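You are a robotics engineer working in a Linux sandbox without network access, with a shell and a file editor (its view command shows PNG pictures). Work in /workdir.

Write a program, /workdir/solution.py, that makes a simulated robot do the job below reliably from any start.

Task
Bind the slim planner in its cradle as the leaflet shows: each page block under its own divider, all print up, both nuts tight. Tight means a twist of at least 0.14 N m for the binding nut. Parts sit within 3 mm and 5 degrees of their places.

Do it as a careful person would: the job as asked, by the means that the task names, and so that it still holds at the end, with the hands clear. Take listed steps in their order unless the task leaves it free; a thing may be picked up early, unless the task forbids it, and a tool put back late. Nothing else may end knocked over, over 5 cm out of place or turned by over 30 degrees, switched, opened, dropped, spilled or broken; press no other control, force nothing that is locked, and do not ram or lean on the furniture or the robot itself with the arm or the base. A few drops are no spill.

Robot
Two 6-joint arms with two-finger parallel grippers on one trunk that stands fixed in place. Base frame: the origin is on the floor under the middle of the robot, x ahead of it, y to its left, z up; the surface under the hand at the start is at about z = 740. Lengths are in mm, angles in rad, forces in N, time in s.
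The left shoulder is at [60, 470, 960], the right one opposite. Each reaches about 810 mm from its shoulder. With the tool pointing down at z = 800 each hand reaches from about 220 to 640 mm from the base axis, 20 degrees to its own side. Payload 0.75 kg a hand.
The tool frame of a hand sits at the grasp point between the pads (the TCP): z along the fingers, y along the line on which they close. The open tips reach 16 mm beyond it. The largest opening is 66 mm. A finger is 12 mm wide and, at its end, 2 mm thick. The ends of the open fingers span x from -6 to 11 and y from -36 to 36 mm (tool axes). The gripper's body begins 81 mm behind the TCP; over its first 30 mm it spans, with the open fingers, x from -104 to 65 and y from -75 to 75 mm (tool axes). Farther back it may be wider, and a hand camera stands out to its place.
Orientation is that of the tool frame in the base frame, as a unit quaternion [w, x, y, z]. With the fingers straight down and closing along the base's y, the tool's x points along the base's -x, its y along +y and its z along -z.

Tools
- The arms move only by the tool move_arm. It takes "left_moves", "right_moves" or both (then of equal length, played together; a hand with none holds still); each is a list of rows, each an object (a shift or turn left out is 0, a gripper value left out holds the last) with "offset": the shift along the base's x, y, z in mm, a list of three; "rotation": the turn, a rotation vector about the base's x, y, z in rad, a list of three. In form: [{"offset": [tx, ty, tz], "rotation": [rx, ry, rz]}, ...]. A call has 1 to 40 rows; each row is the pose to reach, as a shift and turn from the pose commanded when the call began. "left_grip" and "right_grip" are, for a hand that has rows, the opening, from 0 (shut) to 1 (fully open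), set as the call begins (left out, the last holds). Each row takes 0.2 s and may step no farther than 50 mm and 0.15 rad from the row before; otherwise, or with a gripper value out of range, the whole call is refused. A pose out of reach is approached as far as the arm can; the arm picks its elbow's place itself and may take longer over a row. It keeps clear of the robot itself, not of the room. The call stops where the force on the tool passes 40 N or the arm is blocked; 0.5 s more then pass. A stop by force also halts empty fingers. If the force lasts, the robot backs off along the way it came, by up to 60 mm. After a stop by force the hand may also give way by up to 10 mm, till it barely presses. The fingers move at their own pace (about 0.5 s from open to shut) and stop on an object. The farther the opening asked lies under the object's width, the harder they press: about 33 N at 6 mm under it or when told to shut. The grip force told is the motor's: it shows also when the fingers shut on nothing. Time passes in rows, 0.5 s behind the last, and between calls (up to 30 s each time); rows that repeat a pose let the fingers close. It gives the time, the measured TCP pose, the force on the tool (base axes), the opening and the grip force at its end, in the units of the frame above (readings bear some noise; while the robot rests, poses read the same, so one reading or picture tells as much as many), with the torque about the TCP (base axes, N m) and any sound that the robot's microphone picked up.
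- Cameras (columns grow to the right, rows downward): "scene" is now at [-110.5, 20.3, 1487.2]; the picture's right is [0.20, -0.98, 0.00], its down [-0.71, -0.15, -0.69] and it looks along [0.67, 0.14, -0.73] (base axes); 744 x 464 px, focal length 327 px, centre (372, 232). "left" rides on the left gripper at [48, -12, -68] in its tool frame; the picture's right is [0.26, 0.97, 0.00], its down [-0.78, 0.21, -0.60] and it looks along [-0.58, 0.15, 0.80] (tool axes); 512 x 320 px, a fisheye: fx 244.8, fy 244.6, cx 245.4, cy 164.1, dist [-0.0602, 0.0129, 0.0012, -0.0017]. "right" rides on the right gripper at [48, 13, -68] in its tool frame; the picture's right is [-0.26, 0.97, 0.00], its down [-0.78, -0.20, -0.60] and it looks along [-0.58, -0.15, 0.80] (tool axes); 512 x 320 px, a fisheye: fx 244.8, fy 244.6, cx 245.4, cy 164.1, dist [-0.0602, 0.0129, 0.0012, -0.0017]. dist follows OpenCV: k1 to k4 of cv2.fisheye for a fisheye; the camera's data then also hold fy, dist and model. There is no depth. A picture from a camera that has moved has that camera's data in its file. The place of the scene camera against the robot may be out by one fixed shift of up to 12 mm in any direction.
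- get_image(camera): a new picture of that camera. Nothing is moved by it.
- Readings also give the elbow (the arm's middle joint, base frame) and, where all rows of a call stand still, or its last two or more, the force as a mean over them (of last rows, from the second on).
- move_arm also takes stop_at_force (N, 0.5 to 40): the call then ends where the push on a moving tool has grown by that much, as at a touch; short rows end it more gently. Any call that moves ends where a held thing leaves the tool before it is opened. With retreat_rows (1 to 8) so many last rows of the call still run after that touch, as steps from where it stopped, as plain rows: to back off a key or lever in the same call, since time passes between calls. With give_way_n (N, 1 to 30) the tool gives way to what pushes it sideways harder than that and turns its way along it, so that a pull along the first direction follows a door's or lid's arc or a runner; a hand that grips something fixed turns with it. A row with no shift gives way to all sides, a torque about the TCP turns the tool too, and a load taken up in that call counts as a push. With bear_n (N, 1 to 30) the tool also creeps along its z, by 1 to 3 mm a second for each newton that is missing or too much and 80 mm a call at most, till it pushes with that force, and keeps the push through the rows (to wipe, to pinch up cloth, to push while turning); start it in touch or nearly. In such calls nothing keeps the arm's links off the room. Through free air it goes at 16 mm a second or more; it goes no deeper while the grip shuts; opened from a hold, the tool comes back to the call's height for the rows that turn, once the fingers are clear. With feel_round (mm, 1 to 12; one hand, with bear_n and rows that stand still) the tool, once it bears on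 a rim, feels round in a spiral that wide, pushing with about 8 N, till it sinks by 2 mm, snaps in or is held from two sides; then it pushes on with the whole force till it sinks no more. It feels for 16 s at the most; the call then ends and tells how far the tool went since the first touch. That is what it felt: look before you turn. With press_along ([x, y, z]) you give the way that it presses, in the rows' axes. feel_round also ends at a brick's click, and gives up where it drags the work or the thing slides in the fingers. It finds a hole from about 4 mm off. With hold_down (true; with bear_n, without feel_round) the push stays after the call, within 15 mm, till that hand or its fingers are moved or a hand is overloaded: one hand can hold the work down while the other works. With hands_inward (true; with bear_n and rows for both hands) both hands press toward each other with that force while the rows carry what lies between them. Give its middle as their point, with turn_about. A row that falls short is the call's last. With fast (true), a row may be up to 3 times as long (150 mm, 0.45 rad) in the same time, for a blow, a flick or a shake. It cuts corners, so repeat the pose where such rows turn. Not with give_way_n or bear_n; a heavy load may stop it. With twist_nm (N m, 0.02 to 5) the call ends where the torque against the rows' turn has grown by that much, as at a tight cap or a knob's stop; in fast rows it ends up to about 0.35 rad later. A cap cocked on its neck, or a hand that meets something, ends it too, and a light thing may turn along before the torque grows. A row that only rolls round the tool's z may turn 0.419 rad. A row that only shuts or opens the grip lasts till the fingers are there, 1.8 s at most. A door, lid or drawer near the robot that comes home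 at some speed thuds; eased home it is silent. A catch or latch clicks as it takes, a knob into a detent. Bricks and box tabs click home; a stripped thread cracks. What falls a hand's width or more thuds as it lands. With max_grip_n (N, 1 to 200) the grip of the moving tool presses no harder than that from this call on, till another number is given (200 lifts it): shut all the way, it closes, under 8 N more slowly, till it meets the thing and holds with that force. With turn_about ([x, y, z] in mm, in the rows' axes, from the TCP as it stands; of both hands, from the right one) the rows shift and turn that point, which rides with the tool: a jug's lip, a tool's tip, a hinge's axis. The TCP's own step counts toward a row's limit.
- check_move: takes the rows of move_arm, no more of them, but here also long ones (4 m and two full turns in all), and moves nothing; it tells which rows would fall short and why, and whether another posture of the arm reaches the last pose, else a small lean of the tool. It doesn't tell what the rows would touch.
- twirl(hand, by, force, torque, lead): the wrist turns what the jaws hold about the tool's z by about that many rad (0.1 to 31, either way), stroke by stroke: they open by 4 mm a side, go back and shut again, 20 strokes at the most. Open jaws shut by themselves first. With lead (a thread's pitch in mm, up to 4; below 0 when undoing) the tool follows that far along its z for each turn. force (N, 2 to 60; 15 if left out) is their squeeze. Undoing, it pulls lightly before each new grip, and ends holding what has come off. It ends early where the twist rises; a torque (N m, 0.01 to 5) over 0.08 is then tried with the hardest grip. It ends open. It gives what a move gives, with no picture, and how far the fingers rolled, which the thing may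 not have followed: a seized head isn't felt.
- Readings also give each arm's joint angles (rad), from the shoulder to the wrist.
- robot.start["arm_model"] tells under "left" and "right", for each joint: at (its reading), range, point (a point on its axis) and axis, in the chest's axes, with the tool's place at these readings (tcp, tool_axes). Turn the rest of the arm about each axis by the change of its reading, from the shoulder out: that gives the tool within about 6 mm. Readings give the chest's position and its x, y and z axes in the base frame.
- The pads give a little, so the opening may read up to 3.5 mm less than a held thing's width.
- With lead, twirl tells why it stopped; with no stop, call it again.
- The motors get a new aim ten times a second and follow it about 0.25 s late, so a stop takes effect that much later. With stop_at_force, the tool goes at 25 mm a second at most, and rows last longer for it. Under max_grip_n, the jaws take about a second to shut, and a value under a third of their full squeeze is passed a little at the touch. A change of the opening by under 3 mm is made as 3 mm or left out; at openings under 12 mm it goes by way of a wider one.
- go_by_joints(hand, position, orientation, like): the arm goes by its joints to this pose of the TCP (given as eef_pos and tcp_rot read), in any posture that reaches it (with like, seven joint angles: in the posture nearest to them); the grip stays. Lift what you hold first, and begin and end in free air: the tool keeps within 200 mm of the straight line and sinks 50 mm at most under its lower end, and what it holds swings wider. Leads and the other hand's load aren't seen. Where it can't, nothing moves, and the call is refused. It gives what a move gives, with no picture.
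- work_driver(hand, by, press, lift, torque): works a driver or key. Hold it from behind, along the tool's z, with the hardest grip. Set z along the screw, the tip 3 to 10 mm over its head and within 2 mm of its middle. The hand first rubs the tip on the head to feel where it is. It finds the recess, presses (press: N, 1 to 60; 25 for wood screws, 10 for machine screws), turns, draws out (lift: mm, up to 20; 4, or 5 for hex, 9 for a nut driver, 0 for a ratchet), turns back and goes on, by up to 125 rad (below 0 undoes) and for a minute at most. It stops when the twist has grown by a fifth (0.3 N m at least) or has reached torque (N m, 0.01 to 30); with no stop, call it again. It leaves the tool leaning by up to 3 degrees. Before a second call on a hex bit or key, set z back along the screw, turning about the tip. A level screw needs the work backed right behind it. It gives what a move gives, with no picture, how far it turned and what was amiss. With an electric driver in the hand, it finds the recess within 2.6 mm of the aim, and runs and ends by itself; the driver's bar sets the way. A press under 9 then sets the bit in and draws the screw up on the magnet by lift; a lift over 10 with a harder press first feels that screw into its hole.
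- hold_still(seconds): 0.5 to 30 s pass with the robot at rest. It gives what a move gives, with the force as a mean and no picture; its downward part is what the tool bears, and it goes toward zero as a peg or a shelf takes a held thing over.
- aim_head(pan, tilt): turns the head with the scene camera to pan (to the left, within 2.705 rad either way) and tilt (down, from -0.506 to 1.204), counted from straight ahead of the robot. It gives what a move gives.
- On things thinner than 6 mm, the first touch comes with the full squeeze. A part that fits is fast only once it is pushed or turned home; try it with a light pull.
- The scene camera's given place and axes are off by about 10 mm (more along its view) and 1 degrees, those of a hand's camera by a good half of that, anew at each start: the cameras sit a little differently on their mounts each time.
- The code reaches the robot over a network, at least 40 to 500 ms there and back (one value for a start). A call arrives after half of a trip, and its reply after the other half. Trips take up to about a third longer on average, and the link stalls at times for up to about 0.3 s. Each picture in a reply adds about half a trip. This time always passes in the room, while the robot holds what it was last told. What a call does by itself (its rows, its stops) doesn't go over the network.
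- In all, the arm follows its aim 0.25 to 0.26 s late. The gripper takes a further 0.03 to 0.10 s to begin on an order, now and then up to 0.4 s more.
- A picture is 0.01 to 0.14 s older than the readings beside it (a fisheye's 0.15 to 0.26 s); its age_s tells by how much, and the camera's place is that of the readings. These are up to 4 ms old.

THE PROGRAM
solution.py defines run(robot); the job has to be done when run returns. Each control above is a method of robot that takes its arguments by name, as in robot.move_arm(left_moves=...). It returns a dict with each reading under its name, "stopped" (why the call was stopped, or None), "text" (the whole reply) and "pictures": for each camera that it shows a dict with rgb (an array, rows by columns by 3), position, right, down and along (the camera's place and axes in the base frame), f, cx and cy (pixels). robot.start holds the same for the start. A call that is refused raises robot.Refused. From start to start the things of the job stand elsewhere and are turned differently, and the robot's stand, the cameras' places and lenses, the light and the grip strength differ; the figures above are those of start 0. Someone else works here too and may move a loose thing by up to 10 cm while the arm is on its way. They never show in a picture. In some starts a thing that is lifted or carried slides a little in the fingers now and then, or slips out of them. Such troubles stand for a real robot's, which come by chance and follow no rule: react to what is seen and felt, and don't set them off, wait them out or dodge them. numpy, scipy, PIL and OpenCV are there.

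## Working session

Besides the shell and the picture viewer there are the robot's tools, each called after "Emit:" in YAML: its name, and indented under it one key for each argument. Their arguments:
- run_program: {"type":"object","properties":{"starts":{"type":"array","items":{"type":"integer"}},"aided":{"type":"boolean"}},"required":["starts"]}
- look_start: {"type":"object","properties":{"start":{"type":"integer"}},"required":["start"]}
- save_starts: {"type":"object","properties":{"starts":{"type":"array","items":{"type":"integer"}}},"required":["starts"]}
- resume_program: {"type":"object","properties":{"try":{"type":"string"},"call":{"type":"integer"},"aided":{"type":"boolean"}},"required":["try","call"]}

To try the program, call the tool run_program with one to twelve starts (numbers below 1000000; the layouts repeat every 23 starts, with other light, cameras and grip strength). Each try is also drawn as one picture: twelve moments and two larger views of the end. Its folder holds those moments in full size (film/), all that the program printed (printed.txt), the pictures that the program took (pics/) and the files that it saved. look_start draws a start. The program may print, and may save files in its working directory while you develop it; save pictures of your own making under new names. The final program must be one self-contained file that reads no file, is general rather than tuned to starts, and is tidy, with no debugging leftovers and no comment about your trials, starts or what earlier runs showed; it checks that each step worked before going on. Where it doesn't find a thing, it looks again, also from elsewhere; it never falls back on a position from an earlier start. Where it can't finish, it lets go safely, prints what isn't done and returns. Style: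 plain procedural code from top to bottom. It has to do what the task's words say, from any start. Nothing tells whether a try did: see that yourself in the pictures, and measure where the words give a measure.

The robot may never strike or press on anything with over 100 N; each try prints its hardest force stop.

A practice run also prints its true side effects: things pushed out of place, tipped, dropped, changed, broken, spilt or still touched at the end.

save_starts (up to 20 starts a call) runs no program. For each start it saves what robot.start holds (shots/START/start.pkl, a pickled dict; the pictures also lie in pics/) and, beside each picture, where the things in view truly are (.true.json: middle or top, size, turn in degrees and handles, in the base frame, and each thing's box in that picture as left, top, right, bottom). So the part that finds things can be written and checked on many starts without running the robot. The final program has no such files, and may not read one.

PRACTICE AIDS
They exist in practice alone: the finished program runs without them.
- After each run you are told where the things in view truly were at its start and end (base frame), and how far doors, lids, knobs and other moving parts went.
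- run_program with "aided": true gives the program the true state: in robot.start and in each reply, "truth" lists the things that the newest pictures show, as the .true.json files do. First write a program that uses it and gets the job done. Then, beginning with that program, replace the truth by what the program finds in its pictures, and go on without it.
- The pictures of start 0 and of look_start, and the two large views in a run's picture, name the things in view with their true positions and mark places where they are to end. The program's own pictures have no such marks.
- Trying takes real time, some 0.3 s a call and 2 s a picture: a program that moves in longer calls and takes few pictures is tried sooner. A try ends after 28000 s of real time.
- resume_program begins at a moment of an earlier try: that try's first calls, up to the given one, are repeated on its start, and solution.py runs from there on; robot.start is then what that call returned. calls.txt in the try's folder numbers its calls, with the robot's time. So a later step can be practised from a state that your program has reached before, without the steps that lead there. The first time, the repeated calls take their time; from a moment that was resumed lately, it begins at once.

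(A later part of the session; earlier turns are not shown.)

```bash
cd /workdir && cat src/c_sight.py
```

```text
# ---------------------------------------------------------------- pictures

HUES = dict(pink=(353, 22, 0.28), yellow=(50, 14, 0.52), green=(106, 28, 0.3), teal=(173, 20, 0.38), blue=(212, 16, 0.27))
PAINTS = dict(pink=(230, 100, 120), yellow=(250, 210, 40), green=(80, 190, 60), teal=(20, 130, 115), blue=(90, 150, 220))
FINGER_HULL = np.array([[-1.2, 0, 15.6], [8.6, 0, 15.6], [8.6, 2, 15.6], [-1.2, 2, 15.6], [-9, 2, -6], [-18, 3, -40],
                        [-20, 3, -75], [13, 0, -40], [15, -1, -75], [14, 13, -10], [24, 26, -40], [26, 40, -75]])


def project(view, points):
    """The pixels of points given in the camera's axes."""
    lens = view.lens
    if 'dist' not in lens:
        return points[..., :2] / np.maximum(points[..., 2:], 1) * lens['f'] + [lens['cx'], lens['cy']]
    radius = np.hypot(points[..., 0], points[..., 1]) + 1e-9
    angle = np.arctan2(radius, points[..., 2])
    bent = angle * np.polyval([*lens['dist'][::-1], 1], np.minimum(angle, 1.5) ** 2)
    return points[..., :2] * (bent / radius)[..., None] * [lens['f'], lens['fy']] + [lens['cx'], lens['cy']]


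def sample(image, pixels):
    return map_coordinates(image, [pixels[..., 1], pixels[..., 0]], order=1, cval=0.0)


def make_view(picture, camera):
    """A picture with its camera's pose, its maps of the parts' colours, and the map of where it shows the room."""
    rgb = np.asarray(picture['rgb'], np.float32)
    hue, saturation, _ = cv2.split(cv2.cvtColor(cv2.GaussianBlur(rgb, (0, 0), 0.7) / 255, cv2.COLOR_RGB2HSV))
    brightest, dullest = rgb.max(axis=2), rgb.min(axis=2)
    maps = {'white': np.clip((dullest - 110) / 50, 0, 1) * (saturation < 0.27)}
    deep = np.clip((saturation - 0.62) / 0.15, 0, 1) * (np.abs(hue - 38) < 26) * (brightest > 25)
    shining = np.clip((hue - 41) / 4, 0, 1) * (hue < 70) * (saturation > 0.3) * (brightest > 170)
    maps['brass'] = np.max([deep, shining, np.clip((rgb[..., :2].min(axis=2) - 225) / 15, 0, 1)], axis=0)
    for colour, (middle, spread, least) in HUES.items():
        strength = (brightest - dullest) * (np.abs((hue - middle + 180) % 360 - 180) < spread) * (saturation > least)
        maps[colour] = np.minimum(strength / np.maximum(cv2.dilate(cv2.blur(strength, (3, 3)), np.ones((11, 11))), 30), 1)
    clear = np.zeros(rgb.shape[:2], np.float32)
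    clear[3:-3, 3:-3] = 1
    return SimpleNamespace(lens=picture, rgb=rgb, camera=camera, clear=clear, maps=maps)


def look(arm):
    """A view from a hand's camera once that has come to rest, with the fingers and the lens's rim masked."""
    take_reading(arm, arm.robot.hold_still(seconds=0.5))
    view = make_view(arm.robot.get_image(camera=arm.name)['pictures'][arm.name], tool_pose(arm) @ arm.mount)
    view.arm, view.joints, view.opening = arm, arm.joints.copy(), arm.opening
    mask_fingers(view)
    return view


def mask_fingers(view):
    rows, columns = np.indices(view.clear.shape)
    view.clear[np.hypot(columns - view.lens['cx'], rows - view.lens['cy']) > 242] = 0
    for side in (-1, 1):
        corners = apply(inverse(view.arm.mount), (FINGER_HULL + [0, view.opening / 2, 0]) * [1, side, 1])
        outline = cv2.convexHull(np.round(project(view, corners)).astype(np.int32))
        cv2.fillPoly(view.clear, [outline], 0)
        cv2.polylines(view.clear, [outline], True, 0, 7)


# ---------------------------------------------------------------- fitting outlines to edges

def find_edges(view, image, pose, points, along, outward, window, least):
    """Where a grey image falls, or a coloured one changes, most steeply across an outline, given in the camera's axes by pose.

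    Gives the pixels, the directions across the outline, and which of the points were found."""
    pixels = project(view, apply(pose, points))
    tangent = project(view, apply(pose, points + 0.1 * along)) - pixels
    across = tangent[:, ::-1] * [1, -1] / (np.linalg.norm(tangent, axis=1, keepdims=True) + 1e-9)
    across *= np.sign(np.sum(across * (project(view, apply(pose, points + 0.1 * outward)) - pixels), axis=1))[:, None]
    steps = np.arange(-window - 3, window + 3.01, 0.25)
    profiles = [sample(layer, pixels[:, None] + across[:, None] * steps[:, None]) for layer in np.atleast_3d(image).transpose(2, 0, 1)]
    fall = -4 * gaussian_filter1d(profiles, 3, axis=2, order=1, mode='nearest')
    fall = fall[0] if len(fall) == 1 else np.linalg.norm(fall, axis=0)
    each, peak = np.arange(len(points)), fall[:, 12:-12].argmax(axis=1) + 12
    before, top, after = fall[each, peak - 1], fall[each, peak], fall[each, peak + 1]
    found = (top > least) & (top >= before) & (top >= after)
    finer = np.clip((after - before) / (2 * (2 * top - before - after) + 1e-9), -1, 1)
    return pixels + across * (steps[peak] + finer / 4)[:, None], across, found


def misses(view, pose, points, edges, across):
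    return np.sum((edges - project(view, apply(pose, points))) * across, axis=1)


def solve(residuals, start, sigma, soft, rounds=6):
    """Robust least squares, with the unknowns held to about sigma round zero.

    Gives the unknowns, the residuals, and the information that the residuals hold on the unknowns."""
    unknowns, sigma = np.array(start, float), np.array(sigma, float)
    for _ in range(rounds):
        now = residuals(unknowns)
        slope = np.array([residuals(unknowns + 1e-5 * unit) - now for unit in np.eye(len(sigma))]).T / 1e-5
        weighted = slope / (1 + (now / soft) ** 2)[:, None]
        information = weighted.T @ slope
        unknowns -= np.linalg.solve(information + np.diag(sigma ** -2), weighted.T @ now + unknowns / sigma ** 2)
    return unknowns, residuals(unknowns), information


def finger_outline(opening):
    """Points on the fingers' outline as the hand's camera sees it, with their directions along it and outward."""
    rows = [([x, 0, 15.6], [1, 0, 0], [0, 0, 1]) for x in np.linspace(1.3, 6.1, 4)]
    rows += [([-1.2 - 0.36 * t, 0.1 * t, 15.6 - t], [-0.36, 0.1, -1], [-1, -0.3, 0]) for t in np.arange(2, 26, 2)]
    rows += [([8.6 + 0.2 * t, 1.96 + 0.43 * t, 15.6 - t], [0.2, 0.43, -1], [0.5, 1, 0.5]) for t in np.arange(2, 20, 1.5)]
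    one = np.array(rows, float)
    one[:, 0, 1] += opening / 2
    return np.concatenate([one, one * [1, -1, 1]]).transpose(1, 0, 2)


def fit_mount(arm, views):
    """Finds how the camera sits on the hand from views of the fingers at several openings; tells whether it did."""
    outlines = [finger_outline(view.opening) for view in views]
    images = [-view.rgb.mean(axis=2) for view in views]
    best = None
    for start in itertools.product((0, -6, 6), (0, -6, 6), (0, -8, 8)):
        change = np.r_[start, 0, 0, 0]
        for window in (16, 10, 5, 2.5):
            edges = [find_edges(view, image, inverse(arm.mount @ twist(change)), *outline, window, 12)
                     for view, image, outline in zip(views, images, outlines)]

            def residuals(six):
                pose = inverse(arm.mount @ twist(six))
                return np.concatenate([misses(view, pose, outline[0], pixels, across)[found] / 0.5
                                       for view, outline, (pixels, across, found) in zip(views, outlines, edges)])

            change, left, information = solve(residuals, change, [8] * 3 + [0.01] * 3, window / 3)
        share = np.sum(np.abs(left) < 1.2) / sum(len(outline[0]) for outline in outlines)
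        if best is None or share > best[0]:
            best = share, change, information
        if share > 0.8:
            break
    if best[0] < 0.6:
        return False
    arm.finger_fit = arm.mount = arm.mount @ twist(best[1])
    arm.finger_weight = weigher(best[2], [0.1] * 3 + [0.0005] * 3, [8] * 3 + [0.01] * 3)
    return True


def weigher(information, floor, ceiling):
    """The matrix that turns errors into standard deviations, which are kept between floor and ceiling."""
    spread = np.linalg.inv(information + np.diag(np.power(ceiling, -2.0))) + np.diag(np.square(floor))
    return np.linalg.inv(np.linalg.cholesky(spread))


# ---------------------------------------------------------------- the sheets
# A sheet's pose lies in the middle of its printed face, with x along it and y toward its holes.

POST_SPAN, HOLE_RADIUS, POST_HEIGHT = 100.0, 3.25, 48.0
PAGE = (-71.0, 61.0, -24.2, 10.8)
TAB_LENGTH, TAB_WIDTH = 34.0, 8.0


def oblong(left, right, low, high):
    """Points on an oblong's sides, each with its outward direction."""
    rows = [([x, y, 0], [0, out, 0]) for y, out in ((low, -1), (high, 1)) for x in np.arange(left + 4, right - 3.9, 3.5)]
    return rows + [([x, y, 0], [out, 0, 0]) for x, out in ((left, -1), (right, 1)) for y in np.arange(low + 3, high - 2.9, 2.5)]


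def make_sheet(name, colour, size, tab=None):
    length, width, thickness = size
    holes = np.array([[x, 21.0 if 'cover' in name else 17.5, 0.0] for x in (-POST_SPAN / 2, POST_SPAN / 2)])
    spokes = [turn('z', angle)[:3, 0] for angle in np.arange(14) * np.pi / 7]
    features = {'rim': oblong(-length / 2, length / 2, -width / 2, width / 2)}
    if tab is not None:
        features['rim'] = [(at, out) for at, out in features['rim'] if out[1] >= 0 or abs(at[0] - tab) > TAB_LENGTH / 2 + 3]
    if 'block' in name:
        features = {'rim': [(at, out) for at, out in features['rim'] if out[1] >= 0], 'page': oblong(*PAGE)}
    if name != 'back cover':
        features['hole'] = [(hole + HOLE_RADIUS * spoke, -spoke) for hole in holes for spoke in spokes]
    points, outward = np.array(sum(features.values(), []), float).transpose(1, 0, 2)
    kind = np.array([kind for kind, rows in features.items() for _ in rows])
    return SimpleNamespace(name=name, colour=colour, length=length, width=width, thickness=thickness, tab=tab, holes=holes,
                           points=points, outward=outward, kind=kind, pose=None)


def leaflet_order():
    """The sheets from the bottom of the planner to its top."""
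    sheets = [make_sheet('back cover', 'teal', (156, 60, 3))]
    for colour, tab in (('pink', -54), ('yellow', -18), ('green', 18), ('blue', 54)):
        sheets += [make_sheet(colour + ' block', colour, (148, 51, 7)), make_sheet(colour + ' divider', colour, (148, 51, 2), tab)]
    return sheets + [make_sheet('front cover', 'teal', (156, 60, 3))]


def pattern(sheet, x, y):
    """How much the sheet's colour, and white, speak for it at these places of its face."""
    beyond = np.maximum(np.abs(x) - sheet.length / 2, np.abs(y) - sheet.width / 2)
    if sheet.tab is not None:
        beyond = np.minimum(beyond, np.maximum(np.abs(x - sheet.tab) - TAB_LENGTH / 2, np.abs(y + sheet.width / 2) - TAB_WIDTH))
    colour = np.clip(-beyond, -1, 1) * (beyond < 9)
    colour[np.hypot(np.abs(x) - POST_SPAN / 2, y - sheet.holes[0, 1]) < HOLE_RADIUS] = -4
    if 'block' not in sheet.name:
        return {sheet.colour: colour, 'white': np.minimum(colour, 0)}
    page = (x > PAGE[0]) & (x < PAGE[1]) & (y > PAGE[2]) & (y < PAGE[3])
    return {sheet.colour: np.where(page, -0.7, np.where(colour > 0, 2 * colour, colour)), 'white': np.where(page, 0.7, -0.3 * np.abs(colour))}


def search(view, sheet, guess, reach, swing, allowed=None):
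    """The level pose within reach (mm) and swing (rad) of guess that suits the sheet's colours best, and how well (0 to 1).

    With allowed, only those places count for which it gives true."""
    cell, half = (2.0, 46) if reach < 150 else (3.0, 31)
    count = int(reach / cell) + half
    x, y = np.meshgrid(*[np.arange(-count, count + 1) * cell] * 2, indexing='ij')
    places = np.stack([x, y, 0 * x], axis=-1) + guess[:3, 3]
    pixels = project(view, apply(inverse(view.camera), places))
    clear = sample(view.clear, pixels) * (allowed(places) if allowed else True)
    middle = np.s_[count - half:count + half + 1, count - half:count + half + 1]
    maps, best = {}, (-np.inf,)
    for angle in heading(guess) + np.linspace(-swing, swing, 2 * int(swing / 0.06) + 1):
        cos, sin = np.cos(angle), np.sin(angle)
        weights = pattern(sheet, cos * x[middle] + sin * y[middle], cos * y[middle] - sin * x[middle])
        maps = maps or {name: sample(view.maps[name], pixels) * clear for name in weights}
        score = sum(cv2.matchTemplate(maps[name], weight.astype(np.float32), cv2.TM_CCORR) for name, weight in weights.items())
        i, j = np.unravel_index(score.argmax(), score.shape)
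        if score[i, j] > best[0]:
            best = score[i, j], i, j, angle, sum(np.maximum(weight, 0) for weight in weights.values())
    score, i, j, angle, wanted = best
    seen = max(np.sum(wanted * clear[i:i + 2 * half + 1, j:j + 2 * half + 1]), 0.45 * wanted.sum())
    return shift(*places[i + half, j + half]) @ turn('z', angle), score / seen


def contrast(view, sheet, stacked):
    """An image in which the sheet is bright against its holes and what lies round it."""
    if stacked and sheet.colour != 'teal':
        return 60 * view.maps[sheet.colour]
    if sheet.name == 'front cover':
        return view.rgb[..., 1] - np.minimum(view.rgb[..., 0], view.rgb[..., 2])
    paint = np.subtract(PAINTS[sheet.colour], np.mean(PAINTS[sheet.colour]))
    return view.rgb @ np.float32(paint / np.linalg.norm(paint))


def fit_sheet(view, sheet, guess, sigma, windows=(9, 5, 3, 2), stacked=False):
    """Fits the sheet's outline and holes, with its pose held to about sigma (in its own axes) round guess.

    Gives the pose, the share of the outline in view that agrees, the same for the holes, and the information on the pose."""
    start, change, on_page = inverse(view.camera) @ guess, np.zeros(7), sheet.kind == 'page'
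    along = np.cross(sheet.outward, [0, 0, 1])
    layers = [(~on_page, contrast(view, sheet, stacked))] + [(on_page, view.rgb.min(axis=2))] * int(on_page.any())
    pixels, across, found = np.zeros((len(along), 2)), np.zeros((len(along), 2)), np.zeros(len(along), bool)
    for window in windows:
        pose = start @ twist(change)
        for own, image in layers:
            pixels[own], across[own], found[own] = find_edges(view, image, pose, sheet.points[own], along[own],
                                                              sheet.outward[own], window, 4)
        expected = project(view, apply(pose, sheet.points))
        flank = -misses(view, pose, sheet.points - [0, 0, sheet.thickness], expected, across)
        shown = (sample(view.clear, expected) > 0.99) & ((flank < 0.7) | (sheet.kind != 'rim'))
        used = shown & found

        def residuals(seven):
            return (misses(view, start @ twist(seven), sheet.points[used], pixels[used], across[used]) - seven[6]) / 0.5

        change, left, information = solve(residuals, change, [*sigma, 0.3], window / 2.5)
    good = np.zeros(len(used), bool)
    good[used] = np.abs(left) < 1.8
    information = information[:6, :6] - np.outer(information[6, :6], information[6, :6]) / (information[6, 6] + 0.3 ** -2)
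    return SimpleNamespace(pose=guess @ twist(change), share=good.sum() / max(shown.sum(), 0.4 * len(shown)),
                           holes=np.sum(good & (sheet.kind == 'hole')) / 28, information=information)


def covers(thing, places, margin=0.0):
    """Which of the places lie over or under a flat, oblong thing."""
    return (np.abs(apply(inverse(thing.pose), places)[..., :2]) < np.add([thing.length / 2, thing.width / 2], margin)).all(axis=-1)


def sight(view, sheet, guess, reach, swing, sigma, allowed=None):
    """Searches for a sheet and fits it, either way round. Gives the fit, or None if the view does not show it well."""
    pose, score = search(view, sheet, guess, reach, swing, allowed)
    if score < 0.35:
        return None
    fits = [fit_sheet(view, sheet, pose @ turn('z', angle), sigma) for angle in (0, np.pi)]
    fit = fits[1] if fits[1].holes > fits[0].holes + 0.3 else fits[0]
    return fit if fit.share > 0.7 else None


# ---------------------------------------------------------------- the nuts
# A nut's pose lies in its middle, with z along its bore.

NUT_RADIUS, NUT_HEIGHT, BORE_RADIUS, TIP_RADIUS = 10.0, 10.0, 2.5, 1.7
SPOKES = np.array([turn('z', angle)[:3, 0] for angle in np.arange(28) * np.pi / 14])


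def brass_spots(view, middle, reach, allowed=None):
    """The places within reach of middle where the view shows a patch of brass of a nut's size, the likeliest first."""
    x, y = np.meshgrid(*[np.arange(-reach - 20, reach + 20.1, 2.0)] * 2, indexing='ij')
    places = np.stack([x, y, 0 * x], axis=-1) + middle
    pixels = project(view, apply(inverse(view.camera), places))
    brass = sample(view.maps['brass'] * view.clear, pixels) * (allowed(places) if allowed else True)
    radius = 2.0 * np.hypot(*np.indices((21, 21)) - 10)
    disc, ring = radius < NUT_RADIUS, (radius > 15) & (radius < 21)
    score = cv2.filter2D(np.float32(brass), -1, disc / disc.sum() - 1.5 * ring / ring.sum())
    peaks = (score > 0.2) & (score == cv2.dilate(score, np.ones((11, 11))))
    return places[peaks][np.argsort(-score[peaks])]


def nut_outline(view, pose):
    """Points on the edges that a nut shows to a view, with their directions along and outward, and which are the bore's."""
    eye = apply(inverse(pose), view.camera[:3, 3])
    up, toward = np.array([0, 0, np.sign(eye[2])]), eye * [1, 1, 0] / np.hypot(*eye[:2])
    sides = SPOKES[(SPOKES @ eye - NUT_RADIUS) > 0.12 * np.linalg.norm(eye)]
    rings = [(SPOKES, NUT_RADIUS, 1), (sides, NUT_RADIUS, -1), (SPOKES[::2] if abs(eye[2]) > 0.3 * np.linalg.norm(eye) else [], BORE_RADIUS, 1)]
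    rows = [(radius * spoke + face * up * NUT_HEIGHT / 2, np.cross(spoke, up), spoke + face * up)
            for spokes, radius, face in rings for spoke in spokes]
    bore = np.arange(len(rows)) >= len(SPOKES) + len(sides)
    if np.hypot(*eye[:2]) > 0.5 * np.linalg.norm(eye):
        angle = np.arccos(NUT_RADIUS / np.hypot(*eye[:2]))
        flanks = [apply(turn('z', side * angle), toward) for side in (-1, 1)]
        rows += [(NUT_RADIUS * flank + z * up, up, flank) for flank in flanks for z in (-2.5, 0, 2.5)]
    return *np.array(rows).transpose(1, 0, 2), np.r_[bore, np.zeros(len(rows) - len(bore), bool)]


def fit_nut(view, guess, sigma, windows=(4, 2.5, 1.5)):
    """Fits a nut's edges, with its pose held to about sigma (in its own axes) round guess.

    Gives the pose, and the share of the edges in view that agrees."""
    start, change, image = inverse(view.camera) @ guess, np.zeros(7), np.dstack([view.rgb, 60 * view.maps['brass']])
    for window in windows:
        points, along, outward, bore = nut_outline(view, guess @ twist(change))
        pixels, across, found = find_edges(view, image, start @ twist(change), points, along, outward, window, 5)
        shown = sample(view.clear, pixels) > 0.99
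        used = shown & found

        def residuals(seven):
            return (misses(view, start @ twist(seven), points[used], pixels[used], across[used]) - seven[6] * bore[used]) / 0.5

        change, left, _ = solve(residuals, change, [*sigma, 0.5], window / 2, rounds=4)
    return SimpleNamespace(pose=guess @ twist(change), share=np.sum(np.abs(left) < 1.5) / max(shown.sum(), 0.5 * len(shown)))


def nut_likeness(view, pose):
    """How well (up to 1) the brass in a view fills a nut's silhouette, keeps within it, and leaves its bore dark."""
    camera = inverse(view.camera) @ pose
    rims = [project(view, apply(camera, NUT_RADIUS * SPOKES + [0, 0, z])) for z in (-NUT_HEIGHT / 2, NUT_HEIGHT / 2)]
    hull = cv2.convexHull(np.float32(np.concatenate(rims)))[:, 0]
    middle = hull.mean(axis=0)
    inside, outside = (sample(view.maps['brass'], middle + (hull - middle) * scale).mean() for scale in (0.85, 1.2))
    face = np.sign(apply(inverse(pose), view.camera[:3, 3])[2]) * NUT_HEIGHT / 2
    bore, ring = (sample(view.rgb[..., 0], project(view, apply(camera, radius * SPOKES + [0, 0, face]))).mean() for radius in (1.2, 5))
    return 0.7 * (inside - outside) + 0.3 * (1 - bore / (ring + 1))


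def see_nut(view, spot, floor):
    """The pose of a nut near a spot, be it flat, leaning or on edge, on a surface at about this height; or None."""
    ray, guesses = spot - view.camera[:3, 3], []
    for lean, count in ((0, 1), (0.55, 12), (1.05, 12), (np.pi / 2, 12)):
        height = floor + NUT_RADIUS * np.sin(lean) + NUT_HEIGHT / 2 * np.cos(lean)
        middle = shift(*spot + ray * (height - spot[2]) / ray[2])
        turns = [turn('z', angle) @ turn('y', lean) for angle in np.arange(count) * 2 * np.pi / count]
        turns.sort(key=lambda turned: -nut_likeness(view, middle @ turned))
        guesses += [max((shift(x, y) @ middle @ turned for x in (-2, -1, 0, 1, 2) for y in (-2, -1, 0, 1, 2)),
                        key=lambda pose: nut_likeness(view, pose)) for turned in turns[:3]]
    fits = [fit_nut(view, guess, [3, 3, 3, *[0.15 if tilt(guess) else 0.002] * 2, 0.001]) for guess in guesses]
    scores = [fit.share + nut_likeness(view, fit.pose) + 0.1 * (tilt(fit.pose) < 0.05) for fit in fits]
    return fits[np.argmax(scores)].pose if max(scores) > 1.1 else None


def see_tip(view, tip):
    """Where the bright, flat tip of a post lies, within a few mm of this pose; None if it is not seen."""
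    x, y = np.meshgrid(*[np.arange(-45, 46) * 0.15] * 2, indexing='ij')
    pixels = project(view, apply(inverse(view.camera) @ tip, np.stack([x, y, 0 * x], axis=-1)))
    radius = 0.15 * np.hypot(*np.indices((41, 41)) - 20)
    disc, ring = radius < TIP_RADIUS, (radius > TIP_RADIUS) & (radius < 3)
    score = cv2.matchTemplate(sample(view.rgb[..., 0], pixels), np.float32(disc / disc.sum() - ring / ring.sum()), cv2.TM_CCORR)
    i, j = np.unravel_index(score.argmax(), score.shape)
    inside = 0 < min(i, j) and max(i, j) < len(score) - 1
    return tip @ shift(x[i + 20, j + 20], y[i + 20, j + 20]) if inside and score[i, j] > 25 else None


# ---------------------------------------------------------------- calibration

def calibrate(arms, sheets, sightings):
    """Fits the joints' zero errors, the cameras' mounts and the sheets' level poses to all sightings (view, sheet, fit)."""
    measured = [(inverse(fit.pose) @ view.camera, weigher(fit.information / 3, [0.2] * 3 + [0.002] * 3, [30] * 3 + [0.3] * 3))
                for view, _, fit in sightings]
    views = list({id(view): view for view, _, _ in sightings}.values())
    starts = [sheet.pose for sheet in sheets]

    def residuals(unknowns):
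        errors = []
        for arm, own in zip(arms, unknowns[:12 * len(arms)].reshape(-1, 12)):
            arm.zero, arm.mount = own[:6], arm.finger_fit @ twist(own[6:])
            errors.append(arm.finger_weight @ own[6:])
        for sheet, start, own in zip(sheets, starts, unknowns[12 * len(arms):].reshape(-1, 4)):
            sheet.pose = shift(*own[:3]) @ start @ turn('z', own[3])
        for view in views:
            view.camera = forward(view.arm, view.joints + view.arm.zero)[0] @ view.arm.mount
        for (view, sheet, _), (camera, weight) in zip(sightings, measured):
            error = camera @ inverse(view.camera) @ sheet.pose
            rotation = (error[[2, 0, 1], [1, 2, 0]] - error[[1, 2, 0], [2, 0, 1]]) / 2
            errors.append(weight @ np.r_[error[:3, 3], rotation])
        return np.concatenate(errors)

    sigma = ([0.06] * 6 + [8] * 3 + [0.02] * 3) * len(arms) + [40, 40, 10, 0.2] * len(sheets)
    unknowns = np.zeros(len(sigma))
    for soft in (100, 10, 2.5):
        unknowns, left, _ = solve(residuals, unknowns, sigma, soft, rounds=3)
    return left
```

```bash
cd /workdir && cat src/d_setup.py
```

```text
# ---------------------------------------------------------------- getting to know the place

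TABLE_Z, MAT_Z, SHEET_Z = 740.0, 749.0, 762.0
TRAVEL_Z = 875.0
LOOSE = [10, 10, 10, 0.1, 0.1, 0.1]


def resting_pose(arm):
    return shift(390, 420 * arm.side, 950) @ turn('z', 0.4 * arm.side) @ leaning(0.2)


def overview(robot, pan=0.0, tilt_down=0.85):
    """A view from the head."""
    robot.aim_head(pan=pan, tilt=tilt_down)
    picture = robot.get_image(camera='scene')['pictures']['scene']
    camera = shift(*picture['position'])
    camera[:3, :3] = Rotation.from_matrix(np.c_[picture['right'], picture['down'], picture['along']]).as_matrix()
    return make_view(picture, camera)


def find_board(view):
    """The binding board, as the largest dark patch that the table surrounds."""
    x, y = np.meshgrid(np.arange(240, 900, 2.0), np.arange(-560, 560, 2.0), indexing='ij')
    places = np.stack([x, y, 0 * x + MAT_Z], axis=-1)
    light = sample(view.rgb[..., 0] + view.rgb[..., 1], project(view, apply(inverse(view.camera), places)))
    dark = cv2.morphologyEx(np.uint8(light < 0.55 * np.percentile(light, 70)), cv2.MORPH_OPEN, np.ones((3, 3)))
    count, labels = cv2.connectedComponents(dark, connectivity=4)
    sizes = np.bincount(labels.ravel(), minlength=count)
    sizes[np.r_[0, labels[0], labels[-1], labels[:, 0], labels[:, -1]]] = 0
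    if sizes.max() < 12000:
        return None
    middle, size, angle = cv2.minAreaRect(np.float32(places[labels == sizes.argmax()][:, :2]))
    angle = np.radians(angle if size[0] > size[1] else angle + 90)
    return SimpleNamespace(pose=shift(*middle, MAT_Z) @ turn('z', angle), length=max(size), width=min(size))


def find_layout(robot, sheets):
    """Gives the board and sets the sheets' rough poses, from the head's camera."""
    for pan, tilt_down in ((0, 0.85), (0.15, 0.75), (-0.15, 0.95), (0, 0.7)):
        view = overview(robot, pan, tilt_down)
        board, found = find_board(view), []
        for sheet in sheets if board else []:
            sheet.pose, score = search(view, sheet, at_height(board.pose, SHEET_Z), 420, np.pi, lambda places: covers(
                board, places, 25) & ~np.any([covers(other, places) for other in found], axis=0))
            if score > 0.45:
                found.append(sheet)
        if len(found) == len(sheets):
            return board
    raise Trouble('the board with all its sheets is not to be seen')


def study_fingers(arm):
    """Looks at the fingers against the bare table, to learn how the camera sits."""
    for x, y in ((290, 330), (300, 450), (280, 240)):
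        travel(arm, shift(x, y * arm.side, 840) @ turn('z', np.pi) @ leaning(0.43))
        views = []
        for opening in (28, 46, FULL_OPENING):
            set_grip(arm, opening)
            views.append(look(arm))
        if fit_mount(arm, views):
            return
    raise Trouble(f'the {arm.name} camera does not show its fingers')


def reachable(arm, tool, spare=0.12):
    """The pose, drawn toward the shoulder as far as it takes to be within reach, or None."""
    inward = (arm.shoulder - tool[:3, 3]) * [1, 1, 0]
    poses = (shift(*inward * distance / np.linalg.norm(inward)) @ tool for distance in range(0, 240, 3))
    return next((pose for pose in poses if in_reach(arm, pose, spare)), None)


def bearing(arm, pose):
    """The direction from the shoulder to a pose."""
    return np.arctan2(*(pose[:3, 3] - arm.shoulder)[1::-1])


def viewpoint(arm, pose, pitch, roll, yaw):
    """A tool pose whose camera stands over a place, or as near to that as the arm reaches."""
    tool = turn('z', bearing(arm, pose) + arm.side * yaw) @ leaning(pitch, arm.side * roll)
    return reachable(arm, at_height(shift(*pose[:3, 3] - (tool @ arm.mount)[:3, 3] * 0.7) @ tool, TRAVEL_Z - 10))


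def survey(arm, sheets):
    """Views of the sheets on this arm's side, with the wrist held in varied ways."""
    near = sorted(sheets, key=lambda sheet: np.linalg.norm(sheet.pose[:3, 3] - arm.shoulder))[:7]
    near.sort(key=lambda sheet: -arm.side * sheet.pose[1, 3])
    holds = itertools.cycle([(0.55, 0.1, 0.6), (0.15, -0.15, 0.5), (0.4, 0.2, 1.0), (0.55, -0.2, 0.5), (0.25, 0.1, 1.2)])
    views = []
    for sheet, hold in zip(near + near[::-1], holds):
        tool = viewpoint(arm, sheet.pose, *hold)
        if tool is not None:
            travel(arm, tool)
            views.append(look(arm))
    return views


def learn_from(views, arms, sheets):
    """Finds the sheets in the survey's views and calibrates on them; tells whether that worked."""
    for reach, sigma in ((60, LOOSE), (24, LOOSE), (10, np.multiply(LOOSE, 0.3))):
        sightings = [(view, sheet, sight(view, sheet, sheet.pose, reach, 0.15, sigma)) for view in views for sheet in sheets
                     if np.linalg.norm((sheet.pose[:3, 3] - view.camera[:3, 3])[:2]) < 160]
        sightings = [sighting for sighting in sightings if sighting[2]]
        for sheet in sheets:
            if any(seen is sheet and np.cos(heading(fit.pose) - heading(sheet.pose)) < 0 for _, seen, fit in sightings):
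                sheet.pose = sheet.pose @ turn('z', np.pi)
        sightings = [(view, sheet, fit) for view, sheet, fit in sightings if np.cos(heading(fit.pose) - heading(sheet.pose)) > 0]
        errors = calibrate(arms, sheets, sightings)
        if DEBUG: DEBUG(sightings, errors)
    return min(sum(view.arm is arm for view, _, _ in sightings) for arm in arms) >= 8 and np.median(np.abs(errors)) < 1.5
DEBUG = None


def get_ready(robot):
    """Finds the board and the sheets, and calibrates both arms on them."""
    arms, sheets = [make_arm(robot, name) for name in ('left', 'right')], leaflet_order()
    for arm in arms:
        jump(arm, shift(330, 400 * arm.side, 950) @ turn('z', np.pi) @ leaning(0))
    board, views = find_layout(robot, sheets), []
    for arm in arms:
        study_fingers(arm)
        travel(arm, at_height(tool_pose(arm), 920))
        views += survey(arm, sheets)
        travel(arm, resting_pose(arm))
    rough = np.mean([sheet.pose[:3, 3] for sheet in sheets], axis=0)
    if not learn_from(views, arms, sheets):
        raise Trouble('the arms could not be calibrated')
    head_fix = shift(*(np.mean([sheet.pose[:3, 3] for sheet in sheets], axis=0) - rough))
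    board.pose = head_fix @ board.pose
    rests = [sheet.pose @ shift(z=-sheet.thickness) for sheet in sheets[1:]]
    return SimpleNamespace(robot=robot, arms=arms, back=sheets[0], loose=sheets[1:], bound=[], nuts=[], board=board,
                           rests=rests, head_fix=head_fix)
```

```bash
cd /workdir && cat src/e_sheets.py
```

```text
# ---------------------------------------------------------------- keeping clear

FINGER_TIP = np.array([0.0, 0.0, 16.0])
FINGER_POINTS = np.array([[x, y, z] for z, xs, ys in ((16, (-3, 4, 10), (0, 3)), (6, (-6, 3, 11), (0, 7)), (-8, (-10, 2, 14), (1, 13)),
                                                      (-24, (-15, 2, 18), (2, 20))) for x in xs for y in ys])
BODY_POINTS = np.array([[x, y, -81] for x in np.linspace(-104, 65, 12) for y in np.linspace(-75, 75, 11)])


def box(pose, length, width):
    """Something in the way that reaches up to its pose."""
    return SimpleNamespace(pose=pose, length=length, width=width)


def stack_top(work):
    return work.back.pose @ shift(z=sum(sheet.thickness for sheet in work.bound))


def obstacles(work, but=None):
    things = [box(work.back.pose @ shift(z=3), 174, 80), box(stack_top(work), 156, 68)]
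    things += [box(work.back.pose @ shift(*post + [0, 0, POST_HEIGHT]), 16, 16) for post in work.back.holes]
    things += [box(rest @ shift(x), 8, 40) for rest in work.rests for x in (-35, 35)]
    things += [nut for nut in work.nuts if nut is not but]
    return things + [box(sheet.pose, sheet.length, sheet.width + 8 * bool(sheet.tab)) for sheet in work.loose if sheet is not but]


def floor_at(work, place):
    """The height of what lies under a place: the stack, the board or the table."""
    if covers(work.back, place):
        return stack_top(work)[2, 3]
    return work.board.pose[2, 3] - (0 if covers(work.board, place) else MAT_Z - TABLE_Z)


def note_nuts(work, view):
    """Brings the list of what may be loose nuts up to date for the ground under a hand's camera."""
    middle, taken = at_height(view.camera, work.board.pose[2, 3] + NUT_HEIGHT)[:3, 3], obstacles(work)
    spots = brass_spots(view, middle, 100, lambda places: ~np.any(
        [covers(thing, places, 3) for thing in taken if not any(thing is nut for nut in work.nuts)], axis=0))
    hidden = [nut for nut in work.nuts if np.abs(nut.pose[:3, 3] - middle).max() > 90
              or sample(view.clear, project(view, apply(inverse(view.camera), nut.pose[None, :3, 3])))[0] < 1]
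    work.nuts = hidden + [box(shift(*spot), 24, 24) for spot in spots]


def is_clear(tool, opening, things):
    """Whether the fingers and the gripper's body keep off these things and off the board."""
    fingers = FINGER_POINTS + [0, opening / 2, 0]
    body = apply(tool, BODY_POINTS)
    points = np.r_[apply(tool, np.r_[fingers, fingers * [1, -1, 1]]), body - [0, 0, 4]]
    return body[:, 2].min() > MAT_Z + 10 and not any(
        np.any(covers(thing, points, 1.0) & (apply(inverse(thing.pose), points)[:, 2] < 0)) for thing in things)


def rise(arm, height=TRAVEL_Z):
    if tool_pose(arm)[2, 3] < height - 8:
        travel(arm, reachable(arm, at_height(tool_pose(arm), height), 0.03))


def hover(work, arm, tool):
    """Goes to a pose from above, once the other arm is out of the way."""
    for other in work.arms:
        if other is not arm:
            park(other)
    if np.linalg.norm(gap(tool, tool_pose(arm))[:2]) > 25 or np.linalg.norm(gap(tool, tool_pose(arm))[3:]) > 0.3:
        rise(arm)
        travel(arm, reachable(arm, at_height(tool, max(TRAVEL_Z, tool[2, 3])), 0.03))
    travel(arm, reachable(arm, tool, 0.03))


def park(arm):
    if np.linalg.norm(gap(resting_pose(arm), tool_pose(arm))[:3]) > 40:
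        rise(arm)
        travel(arm, resting_pose(arm))


def open_hand(arm, opening):
    set_grip(arm, opening)
    arm.source = None


def close_hand(arm, force):
    set_grip(arm, 0, force, wait=6)
    arm.source = tool_pose(arm)


def let_go(work, arm):
    """Puts what the hand may still hold back where it came from, and lifts the open hand clear."""
    for _ in range(3):
        try:
            if arm.source is not None and arm.opening > 5:
                rise(arm)
                jump(arm, reachable(arm, tool_pose(arm)))
                hover(work, arm, shift(z=3) @ arm.source)
            open_hand(arm, max(arm.opening + 10, 30))
            rise(arm)
            return jump(arm, reachable(arm, tool_pose(arm)))
        except Trouble as trouble:
            print(f'While letting go: {trouble}.')


def lower_by_shoulder(arm, drop):
    """Lowers the tool by the shoulder alone, which keeps it on its arc more truly than any other move."""
    move_joints(arm, np.array([0, drop / -jacobian(arm, arm.joints + arm.zero, tool_pose(arm)[:3, 3])[2, 1], 0, 0, 0, 0]))


def up_the_arc(arm, pose, height):
    """The pose from which lower_by_shoulder leads to this one."""
    arc = jacobian(arm, arm.joints + arm.zero, pose[:3, 3])[:3, 1]
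    return shift(*arc / arc[2] * height) @ pose


# ---------------------------------------------------------------- handling the sheets

LYING = [6, 6, 2, 0.003, 0.003, 0.1]
IN_HAND = [4, 1.5, 3, 0.03, 0.08, 0.02]
SHEET_GRIP_N = 14


def seat(work, sheet, planner):
    """Where the sheet belongs on top of the stack, with the back cover at the pose planner."""
    return planner @ shift(*work.back.holes[0] - sheet.holes[0] + [0, 0, sheet.thickness]) @ inverse(work.back.pose) @ stack_top(work)


def edge_grips(sheet, room):
    """Ways to take a sheet by its long edges, the best first, as the tool's pose in the sheet's axes.

    The fingertips can go down by room mm from its face."""
    options = itertools.product((1, -1), (6, 13, -4, -14, -24, -34, -44, -52, -60, 24, 36), (0.52, 0.58, 0.35, 0.15),
                                (0, 0.04, -0.04, 0.08, -0.08, 0.12, -0.12))
    grips = []
    for way, x, pitch, roll in sorted(options, key=lambda o: abs(o[1] - 4) + 40 * abs(o[2] - 0.52) + 300 * abs(o[3])):
        depth = min(max(sheet.thickness + 0.5, 5.5) + 25 * abs(roll), max(room - 2 - 33 * abs(roll), sheet.thickness * (roll == 0)))
        on_tab = sheet.tab is not None and -14 - TAB_LENGTH / 2 < x - way * sheet.tab < 10 + TAB_LENGTH / 2
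        if not on_tab and (roll == 0 or depth - 30 * abs(roll) > 3.5):
            grips.append(turn('z', np.pi * (way < 0)) @ shift(x, 0, -depth) @ leaning(pitch, roll) @ shift(*-FINGER_TIP))
    return grips


def ways_to_take(work, sheet, pose):
    """The arms and grips with which the sheet can be taken at this pose."""
    things = obstacles(work, sheet)
    arms = sorted(work.arms, key=lambda arm: np.linalg.norm(pose[:3, 3] - arm.shoulder))
    for grip in edge_grips(sheet, pose[2, 3] - floor_at(work, pose[:3, 3])):
        for arm in arms:
            if in_reach(arm, pose @ grip, 0.04) and is_clear(pose @ grip, FULL_OPENING, things):
                yield arm, grip


def suits_posts(work, arm, sheet, grip):
    """Whether a sheet in this grip can be put over the posts."""
    tool = seat(work, sheet, work.back.pose) @ grip
    return (abs(grip[2, 1]) < 0.03 and abs(apply(grip, FINGER_TIP)[0]) < 26 and grip[0, 0] > 0.82
            and in_reach(arm, tool, 0.08) and in_reach(arm, at_height(tool, TRAVEL_Z), 0.08))


def free_rests(work, sheet):
    """The poses in which the sheet could lie on rests that nothing else takes up, and be bound from there."""
    others = [thing for thing in work.loose + work.nuts if thing is not sheet]
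    poses = [rest @ turn('z', angle) @ shift(z=sheet.thickness) for rest in work.rests for angle in (0, np.pi)
             if not any(covers(box(rest, 200, 100), thing.pose[:3, 3]) for thing in others)]
    return [pose for pose in poses if np.linalg.norm(pose[:3, 3] - sheet.pose[:3, 3]) > 1
            and any(suits_posts(work, arm, sheet, grip) for arm, grip in itertools.islice(ways_to_take(work, sheet, pose), 12))]


def best_rest(work, arm, sheet, grip, rests):
    """The one of these rests to which this grip carries the sheet with the least motion, or None."""
    things, start = obstacles(work, sheet), joints_for(arm, sheet.pose @ grip)
    rests = [rest for rest in rests if in_reach(arm, rest @ grip) and is_clear(rest @ grip, FULL_OPENING, things)]
    return min(rests, key=lambda rest: np.abs(joints_for(arm, rest @ grip) - (arm.joints if start is None else start)).sum(), default=None)


def plan_move(work, sheet):
    """The arm and grip to take a sheet with, and the rest to bring it to first if it cannot go straight to the posts."""
    ways = list(ways_to_take(work, sheet, sheet.pose))
    for arm, grip in ways:
        if suits_posts(work, arm, sheet, grip):
            return arm, grip, None
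    rests = free_rests(work, sheet)
    for arm, grip in ways:
        rest = best_rest(work, arm, sheet, grip, rests)
        if rest is not None:
            return arm, grip, rest
    raise Trouble(f'no grip reaches the {sheet.name}')


def see_lying(view, sheet, guess, reach, swing, allowed=None):
    """The pose of a sheet that lies level or, failing that, aslant; None if it is not seen."""
    level_fit, free_fit = (sight(view, sheet, guess, reach, swing, sigma, allowed) for sigma in (LYING, LOOSE))
    if free_fit and (not level_fit or tilt(free_fit.pose) > 0.03 or abs(free_fit.pose[2, 3] - level_fit.pose[2, 3]) > 2):
        return free_fit.pose
    return level_fit and level(level_fit.pose)


def near_board(work, places):
    """Which places lie on or near the board, short of the leaflet behind it."""
    x, y, _ = np.moveaxis(places - work.board.pose[:3, 3], -1, 0)
    return covers(work.board, places, 130) & ((x < work.board.width / 2 + 30) | (np.abs(y) > 270))


def head_views(work):
    """Views from the head in several directions, with the arms out of the way."""
    for pan, tilt_down in ((0, 0.85), (-0.25, 0.95), (0.25, 0.95)):
        for arm in work.arms:
            park(arm)
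        view = overview(work.robot, pan, tilt_down)
        view.camera = work.head_fix @ view.camera
        yield view


def close_views(work, pose):
    """Views of a place from two sides, by the nearer hand."""
    arm = min(work.arms, key=lambda arm: np.linalg.norm(pose[:3, 3] - arm.shoulder))
    open_hand(arm, FULL_OPENING)
    for tool in (viewpoint(arm, pose, 0.5, 0, yaw) for yaw in (0.6, -0.6)):
        if tool is not None:
            hover(work, arm, tool)
            yield look(arm)


def relocate(work, sheet):
    """Looks for a sheet from the head, and then closely."""
    def allowed(places):
        return near_board(work, places)

    for view in head_views(work):
        guesses = [search(view, sheet, at_height(work.board.pose, SHEET_Z), 450, np.pi, allowed),
                   search(view, sheet, work.back.pose @ shift(z=POST_HEIGHT - 10), 60, np.pi, allowed)]
        for pose, score in sorted(guesses, key=lambda guess: -guess[1]):
            for close in close_views(work, pose) if score > 0.3 else ():
                for height in (0, -10, 10):
                    found = see_lying(close, sheet, shift(z=height) @ pose, 50, np.pi, allowed)
                    if found is not None:
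                        sheet.pose = found
                        return
    raise Trouble(f'the {sheet.name} is not to be found')


def approach(work, sheet):
    """Brings an open hand just over the sheet, wherever that lies now. Gives the plan for moving it."""
    for _ in range(6):
        arm, grip, rest = plan_move(work, sheet)
        if arm.opening < FULL_OPENING - 2:
            open_hand(arm, FULL_OPENING)
        hover(work, arm, shift(z=45) @ sheet.pose @ grip)
        for height in (14, None):
            view = look(arm)
            found = see_lying(view, sheet, sheet.pose, 24, 0.3)
            if found is None:
                relocate(work, sheet)
                break
            moved, sheet.pose = np.linalg.norm(gap(found, sheet.pose) * [1, 1, 1, 80, 80, 80]) > 10, found
            note_nuts(work, view)
            if moved or not is_clear(sheet.pose @ grip, FULL_OPENING, work.nuts):
                break
            if height is None:
                return arm, grip, rest
            above = reachable(arm, shift(z=height) @ sheet.pose @ grip, 0)
            travel(arm, above)
            settle(arm, above, (1.2, 4, 0.02, 0.02))
    raise Trouble(f'the {sheet.name} does not stay in place')


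def see_held(arm, sheet, held):
    """The pose of the held sheet in the tool's axes, or None if the hand has lost it."""
    view = look(arm)
    guess = tool_pose(arm) @ held
    if abs(arm.opening - sheet.width) > 5:
        return None
    fit = fit_sheet(view, sheet, guess, IN_HAND, (7, 4, 3, 2))
    if fit.share < 0.8:
        slips = [shift(x, 0, z) @ turn('y', pitch) for x in (0, -7, 7) for z in (0, -4) for pitch in (0, -0.15, 0.15, -0.35, 0.35)]
        fit = max((fit_sheet(view, sheet, guess @ slip, IN_HAND) for slip in slips), key=lambda fit: fit.share + 0.3 * fit.holes)
    return inverse(tool_pose(arm)) @ fit.pose if fit.share > 0.55 else None


def take(arm, sheet, grip):
    """Grips the sheet under the hand and lifts it. Gives its pose in the tool's axes."""
    travel(arm, sheet.pose @ grip)
    settle(arm, sheet.pose @ grip, (1.3, 1.0, 0.015, 0.02))
    close_hand(arm, SHEET_GRIP_N)
    if abs(arm.opening - sheet.width) > 3:
        raise Trouble(f'the fingers did not get the {sheet.name} by its edges')
    held = inverse(tool_pose(arm)) @ sheet.pose
    rise(arm, tool_pose(arm)[2, 3] + 30)
    return checked_hold(arm, sheet, held)


def checked_hold(arm, sheet, held):
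    held = see_held(arm, sheet, held)
    if held is None:
        raise Trouble(f'the {sheet.name} slipped out')
    return held


def lay_down(work, arm, sheet, grip, held, rest):
    """Lays the held sheet on a pair of rests and lets go."""
    hover(work, arm, shift(z=35) @ rest @ grip)
    held = checked_hold(arm, sheet, held)
    tool = reachable(arm, shift(*(rest[:3, 3] - (rest @ grip @ held)[:3, 3]) * [1, 1, 0]) @ rest @ grip, 0)
    for height, tolerance in ((12, (2, 4, 0.03, 0.03)), (1.5, (2.5, 1.5, 0.03, 0.03))):
        travel(arm, shift(z=height) @ tool)
        settle(arm, shift(z=height) @ tool, tolerance, tries=5)
    open_hand(arm, FULL_OPENING)
    sheet.pose = at_height(level(tool_pose(arm) @ held), rest[2, 3])
    rise(arm, tool_pose(arm)[2, 3] + 45)


def see_planner(work, arm):
    """Keeps where this arm finds the back cover from the poses in which it puts sheets on."""
    found = []
    for x, y, z in ((0, 3, 0), (6, -3, 10)):
        hover(work, arm, work.back.pose @ shift(x, y, POST_HEIGHT + 8 + z) @ leaning(0.52) @ shift(*-FINGER_TIP))
        fit = sight(look(arm), work.back, work.back.pose, 12, 0.1, [4, 4, 1, 0.002, 0.002, 0.05])
        if fit:
            found.append(gap(level(fit.pose), work.back.pose))
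    if not found:
        raise Trouble('the back cover is not seen in its cradle')
    change = np.mean(found, axis=0)
    arm.planner = shift(*change[:3]) @ work.back.pose @ turn('z', change[5])


def start_on_posts(arm, sheet, held, tips):
    """Lines the holes up over the posts' tips and dips the sheet. Gives its hold, and whether it went on."""
    holes = shift(0, sheet.holes[0, 1], -sheet.thickness)
    above = up_the_arc(arm, tips, 7)
    for _ in range(4):
        travel(arm, above @ inverse(held @ holes))
        settle(arm, above, (0.5, 2.5, 0.015, 0.008), held @ holes, 25, on_arc=True)
        before, held = held, checked_hold(arm, sheet, held)
        if np.abs(apply(held, sheet.holes) - apply(before, sheet.holes)).max() < 0.9:
            break
    for _ in range(3):
        height = (tool_pose(arm) @ held @ holes)[2, 3] - tips[2, 3]
        if height > -5:
            lower_by_shoulder(arm, height + 7)
    held = checked_hold(arm, sheet, held)
    ends = apply(inverse(tips) @ tool_pose(arm) @ held, sheet.holes - [0, 0, sheet.thickness])
    return held, ends[:, 2].max() < -3 and np.abs(ends[:, 1]).max() < 4 and abs(ends[:, 0].mean()) < 4


def thread(work, arm, sheet, held):
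    """Puts the held sheet over both posts, lowers it to the stack and lets go."""
    place, holes = seat(work, sheet, arm.planner), shift(0, sheet.holes[0, 1], -sheet.thickness)
    tips = at_height(place @ holes, arm.planner[2, 3] + POST_HEIGHT)
    for x, y in ((0, 0), (0, 0), (1, 0), (-1, 0), (0, 1), (0, -1)):
        hover(work, arm, shift(z=25) @ tips @ inverse(held @ holes))
        held = checked_hold(arm, sheet, held)
        if not suits_posts(work, arm, sheet, inverse(held)):
            raise Trouble(f'the {sheet.name} has slid in the fingers')
        held, started = start_on_posts(arm, sheet, held, tips @ shift(x, y))
        if started:
            break
    else:
        raise Trouble(f'the {sheet.name} does not go over the posts')
    release = max(0, -apply(inverse(held), FINGER_TIP)[2] - sheet.thickness) + 2
    for _ in range(6):
        height = (tool_pose(arm) @ held)[2, 3] - place[2, 3]
        if height < release + 1.5:
            break
        travel(arm, shift(z=max(release, height - 14)) @ place @ inverse(held), step=4)
    open_hand(arm, FULL_OPENING)
    sheet.pose = place


def press_down(work, arm, place):
    """Presses a sheet that is on the posts down on the stack, with the shut fingers between the posts."""
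    tool = place @ shift(0, 14) @ leaning(0.35) @ shift(-2, 0, -FINGER_TIP[2])
    hover(work, arm, at_height(tool, work.back.pose[2, 3] + POST_HEIGHT + 30))
    set_grip(arm, 0)
    travel(arm, shift(z=-4) @ tool, step=5)
    rise(arm, work.back.pose[2, 3] + POST_HEIGHT + 30)
    open_hand(arm, FULL_OPENING)


def lies_on_stack(work, arm, sheet):
    """Whether the sheet is on both posts and down on the stack. If it hangs on them, it is pressed down."""
    place = seat(work, sheet, arm.planner)
    for _ in range(3):
        hover(work, arm, at_height(place, arm.planner[2, 3] + POST_HEIGHT + 22) @ shift(6) @ leaning(0.52) @ shift(*-FINGER_TIP))
        view = look(arm)
        guesses = [place @ shift(0, -sheet.width / 2) @ turn('x', lean) @ shift(0, sheet.width / 2, z)
                   for z in (0, 6, 14) for lean in (0, 0.12)]
        fit = max((fit_sheet(view, sheet, guess, [2, 2, 4, 0.05, 0.03, 0.02], (5, 3, 2), stacked=True) for guess in guesses),
                  key=lambda fit: fit.share)
        off, score = gap(fit.pose, place), search(view, sheet, fit.pose, 4, 0)[1]
        if DEBUG: print('   on stack', sheet.name, off[:3], np.degrees(off[3:]), round(fit.share, 2), round(score, 2))
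        if fit.share < 0.5 or score < 0.5 or np.hypot(*off[:2]) > 3.5 or abs(off[5]) > 0.04:
            return False
        if off[2] < 3.5 and tilt(fit.pose) < 0.07:
            return True
        press_down(work, arm, place)
    return False


def bind_sheet(work, sheet):
    """Brings a sheet onto the stack, by way of a nearer rest if need be."""
    for _ in range(10):
        arm, grip, rest = approach(work, sheet)
        try:
            held = take(arm, sheet, grip)
            if rest is None:
                thread(work, arm, sheet, held)
            else:
                lay_down(work, arm, sheet, grip, held, rest)
        except Trouble as trouble:
            print(f'Trying again: {trouble}.')
            let_go(work, arm)
            open_hand(arm, FULL_OPENING)
        if rest is None and lies_on_stack(work, arm, sheet):
            work.loose.remove(sheet)
            work.bound.append(sheet)
            return
    raise Trouble(f'the {sheet.name} could not be put on the posts')
```

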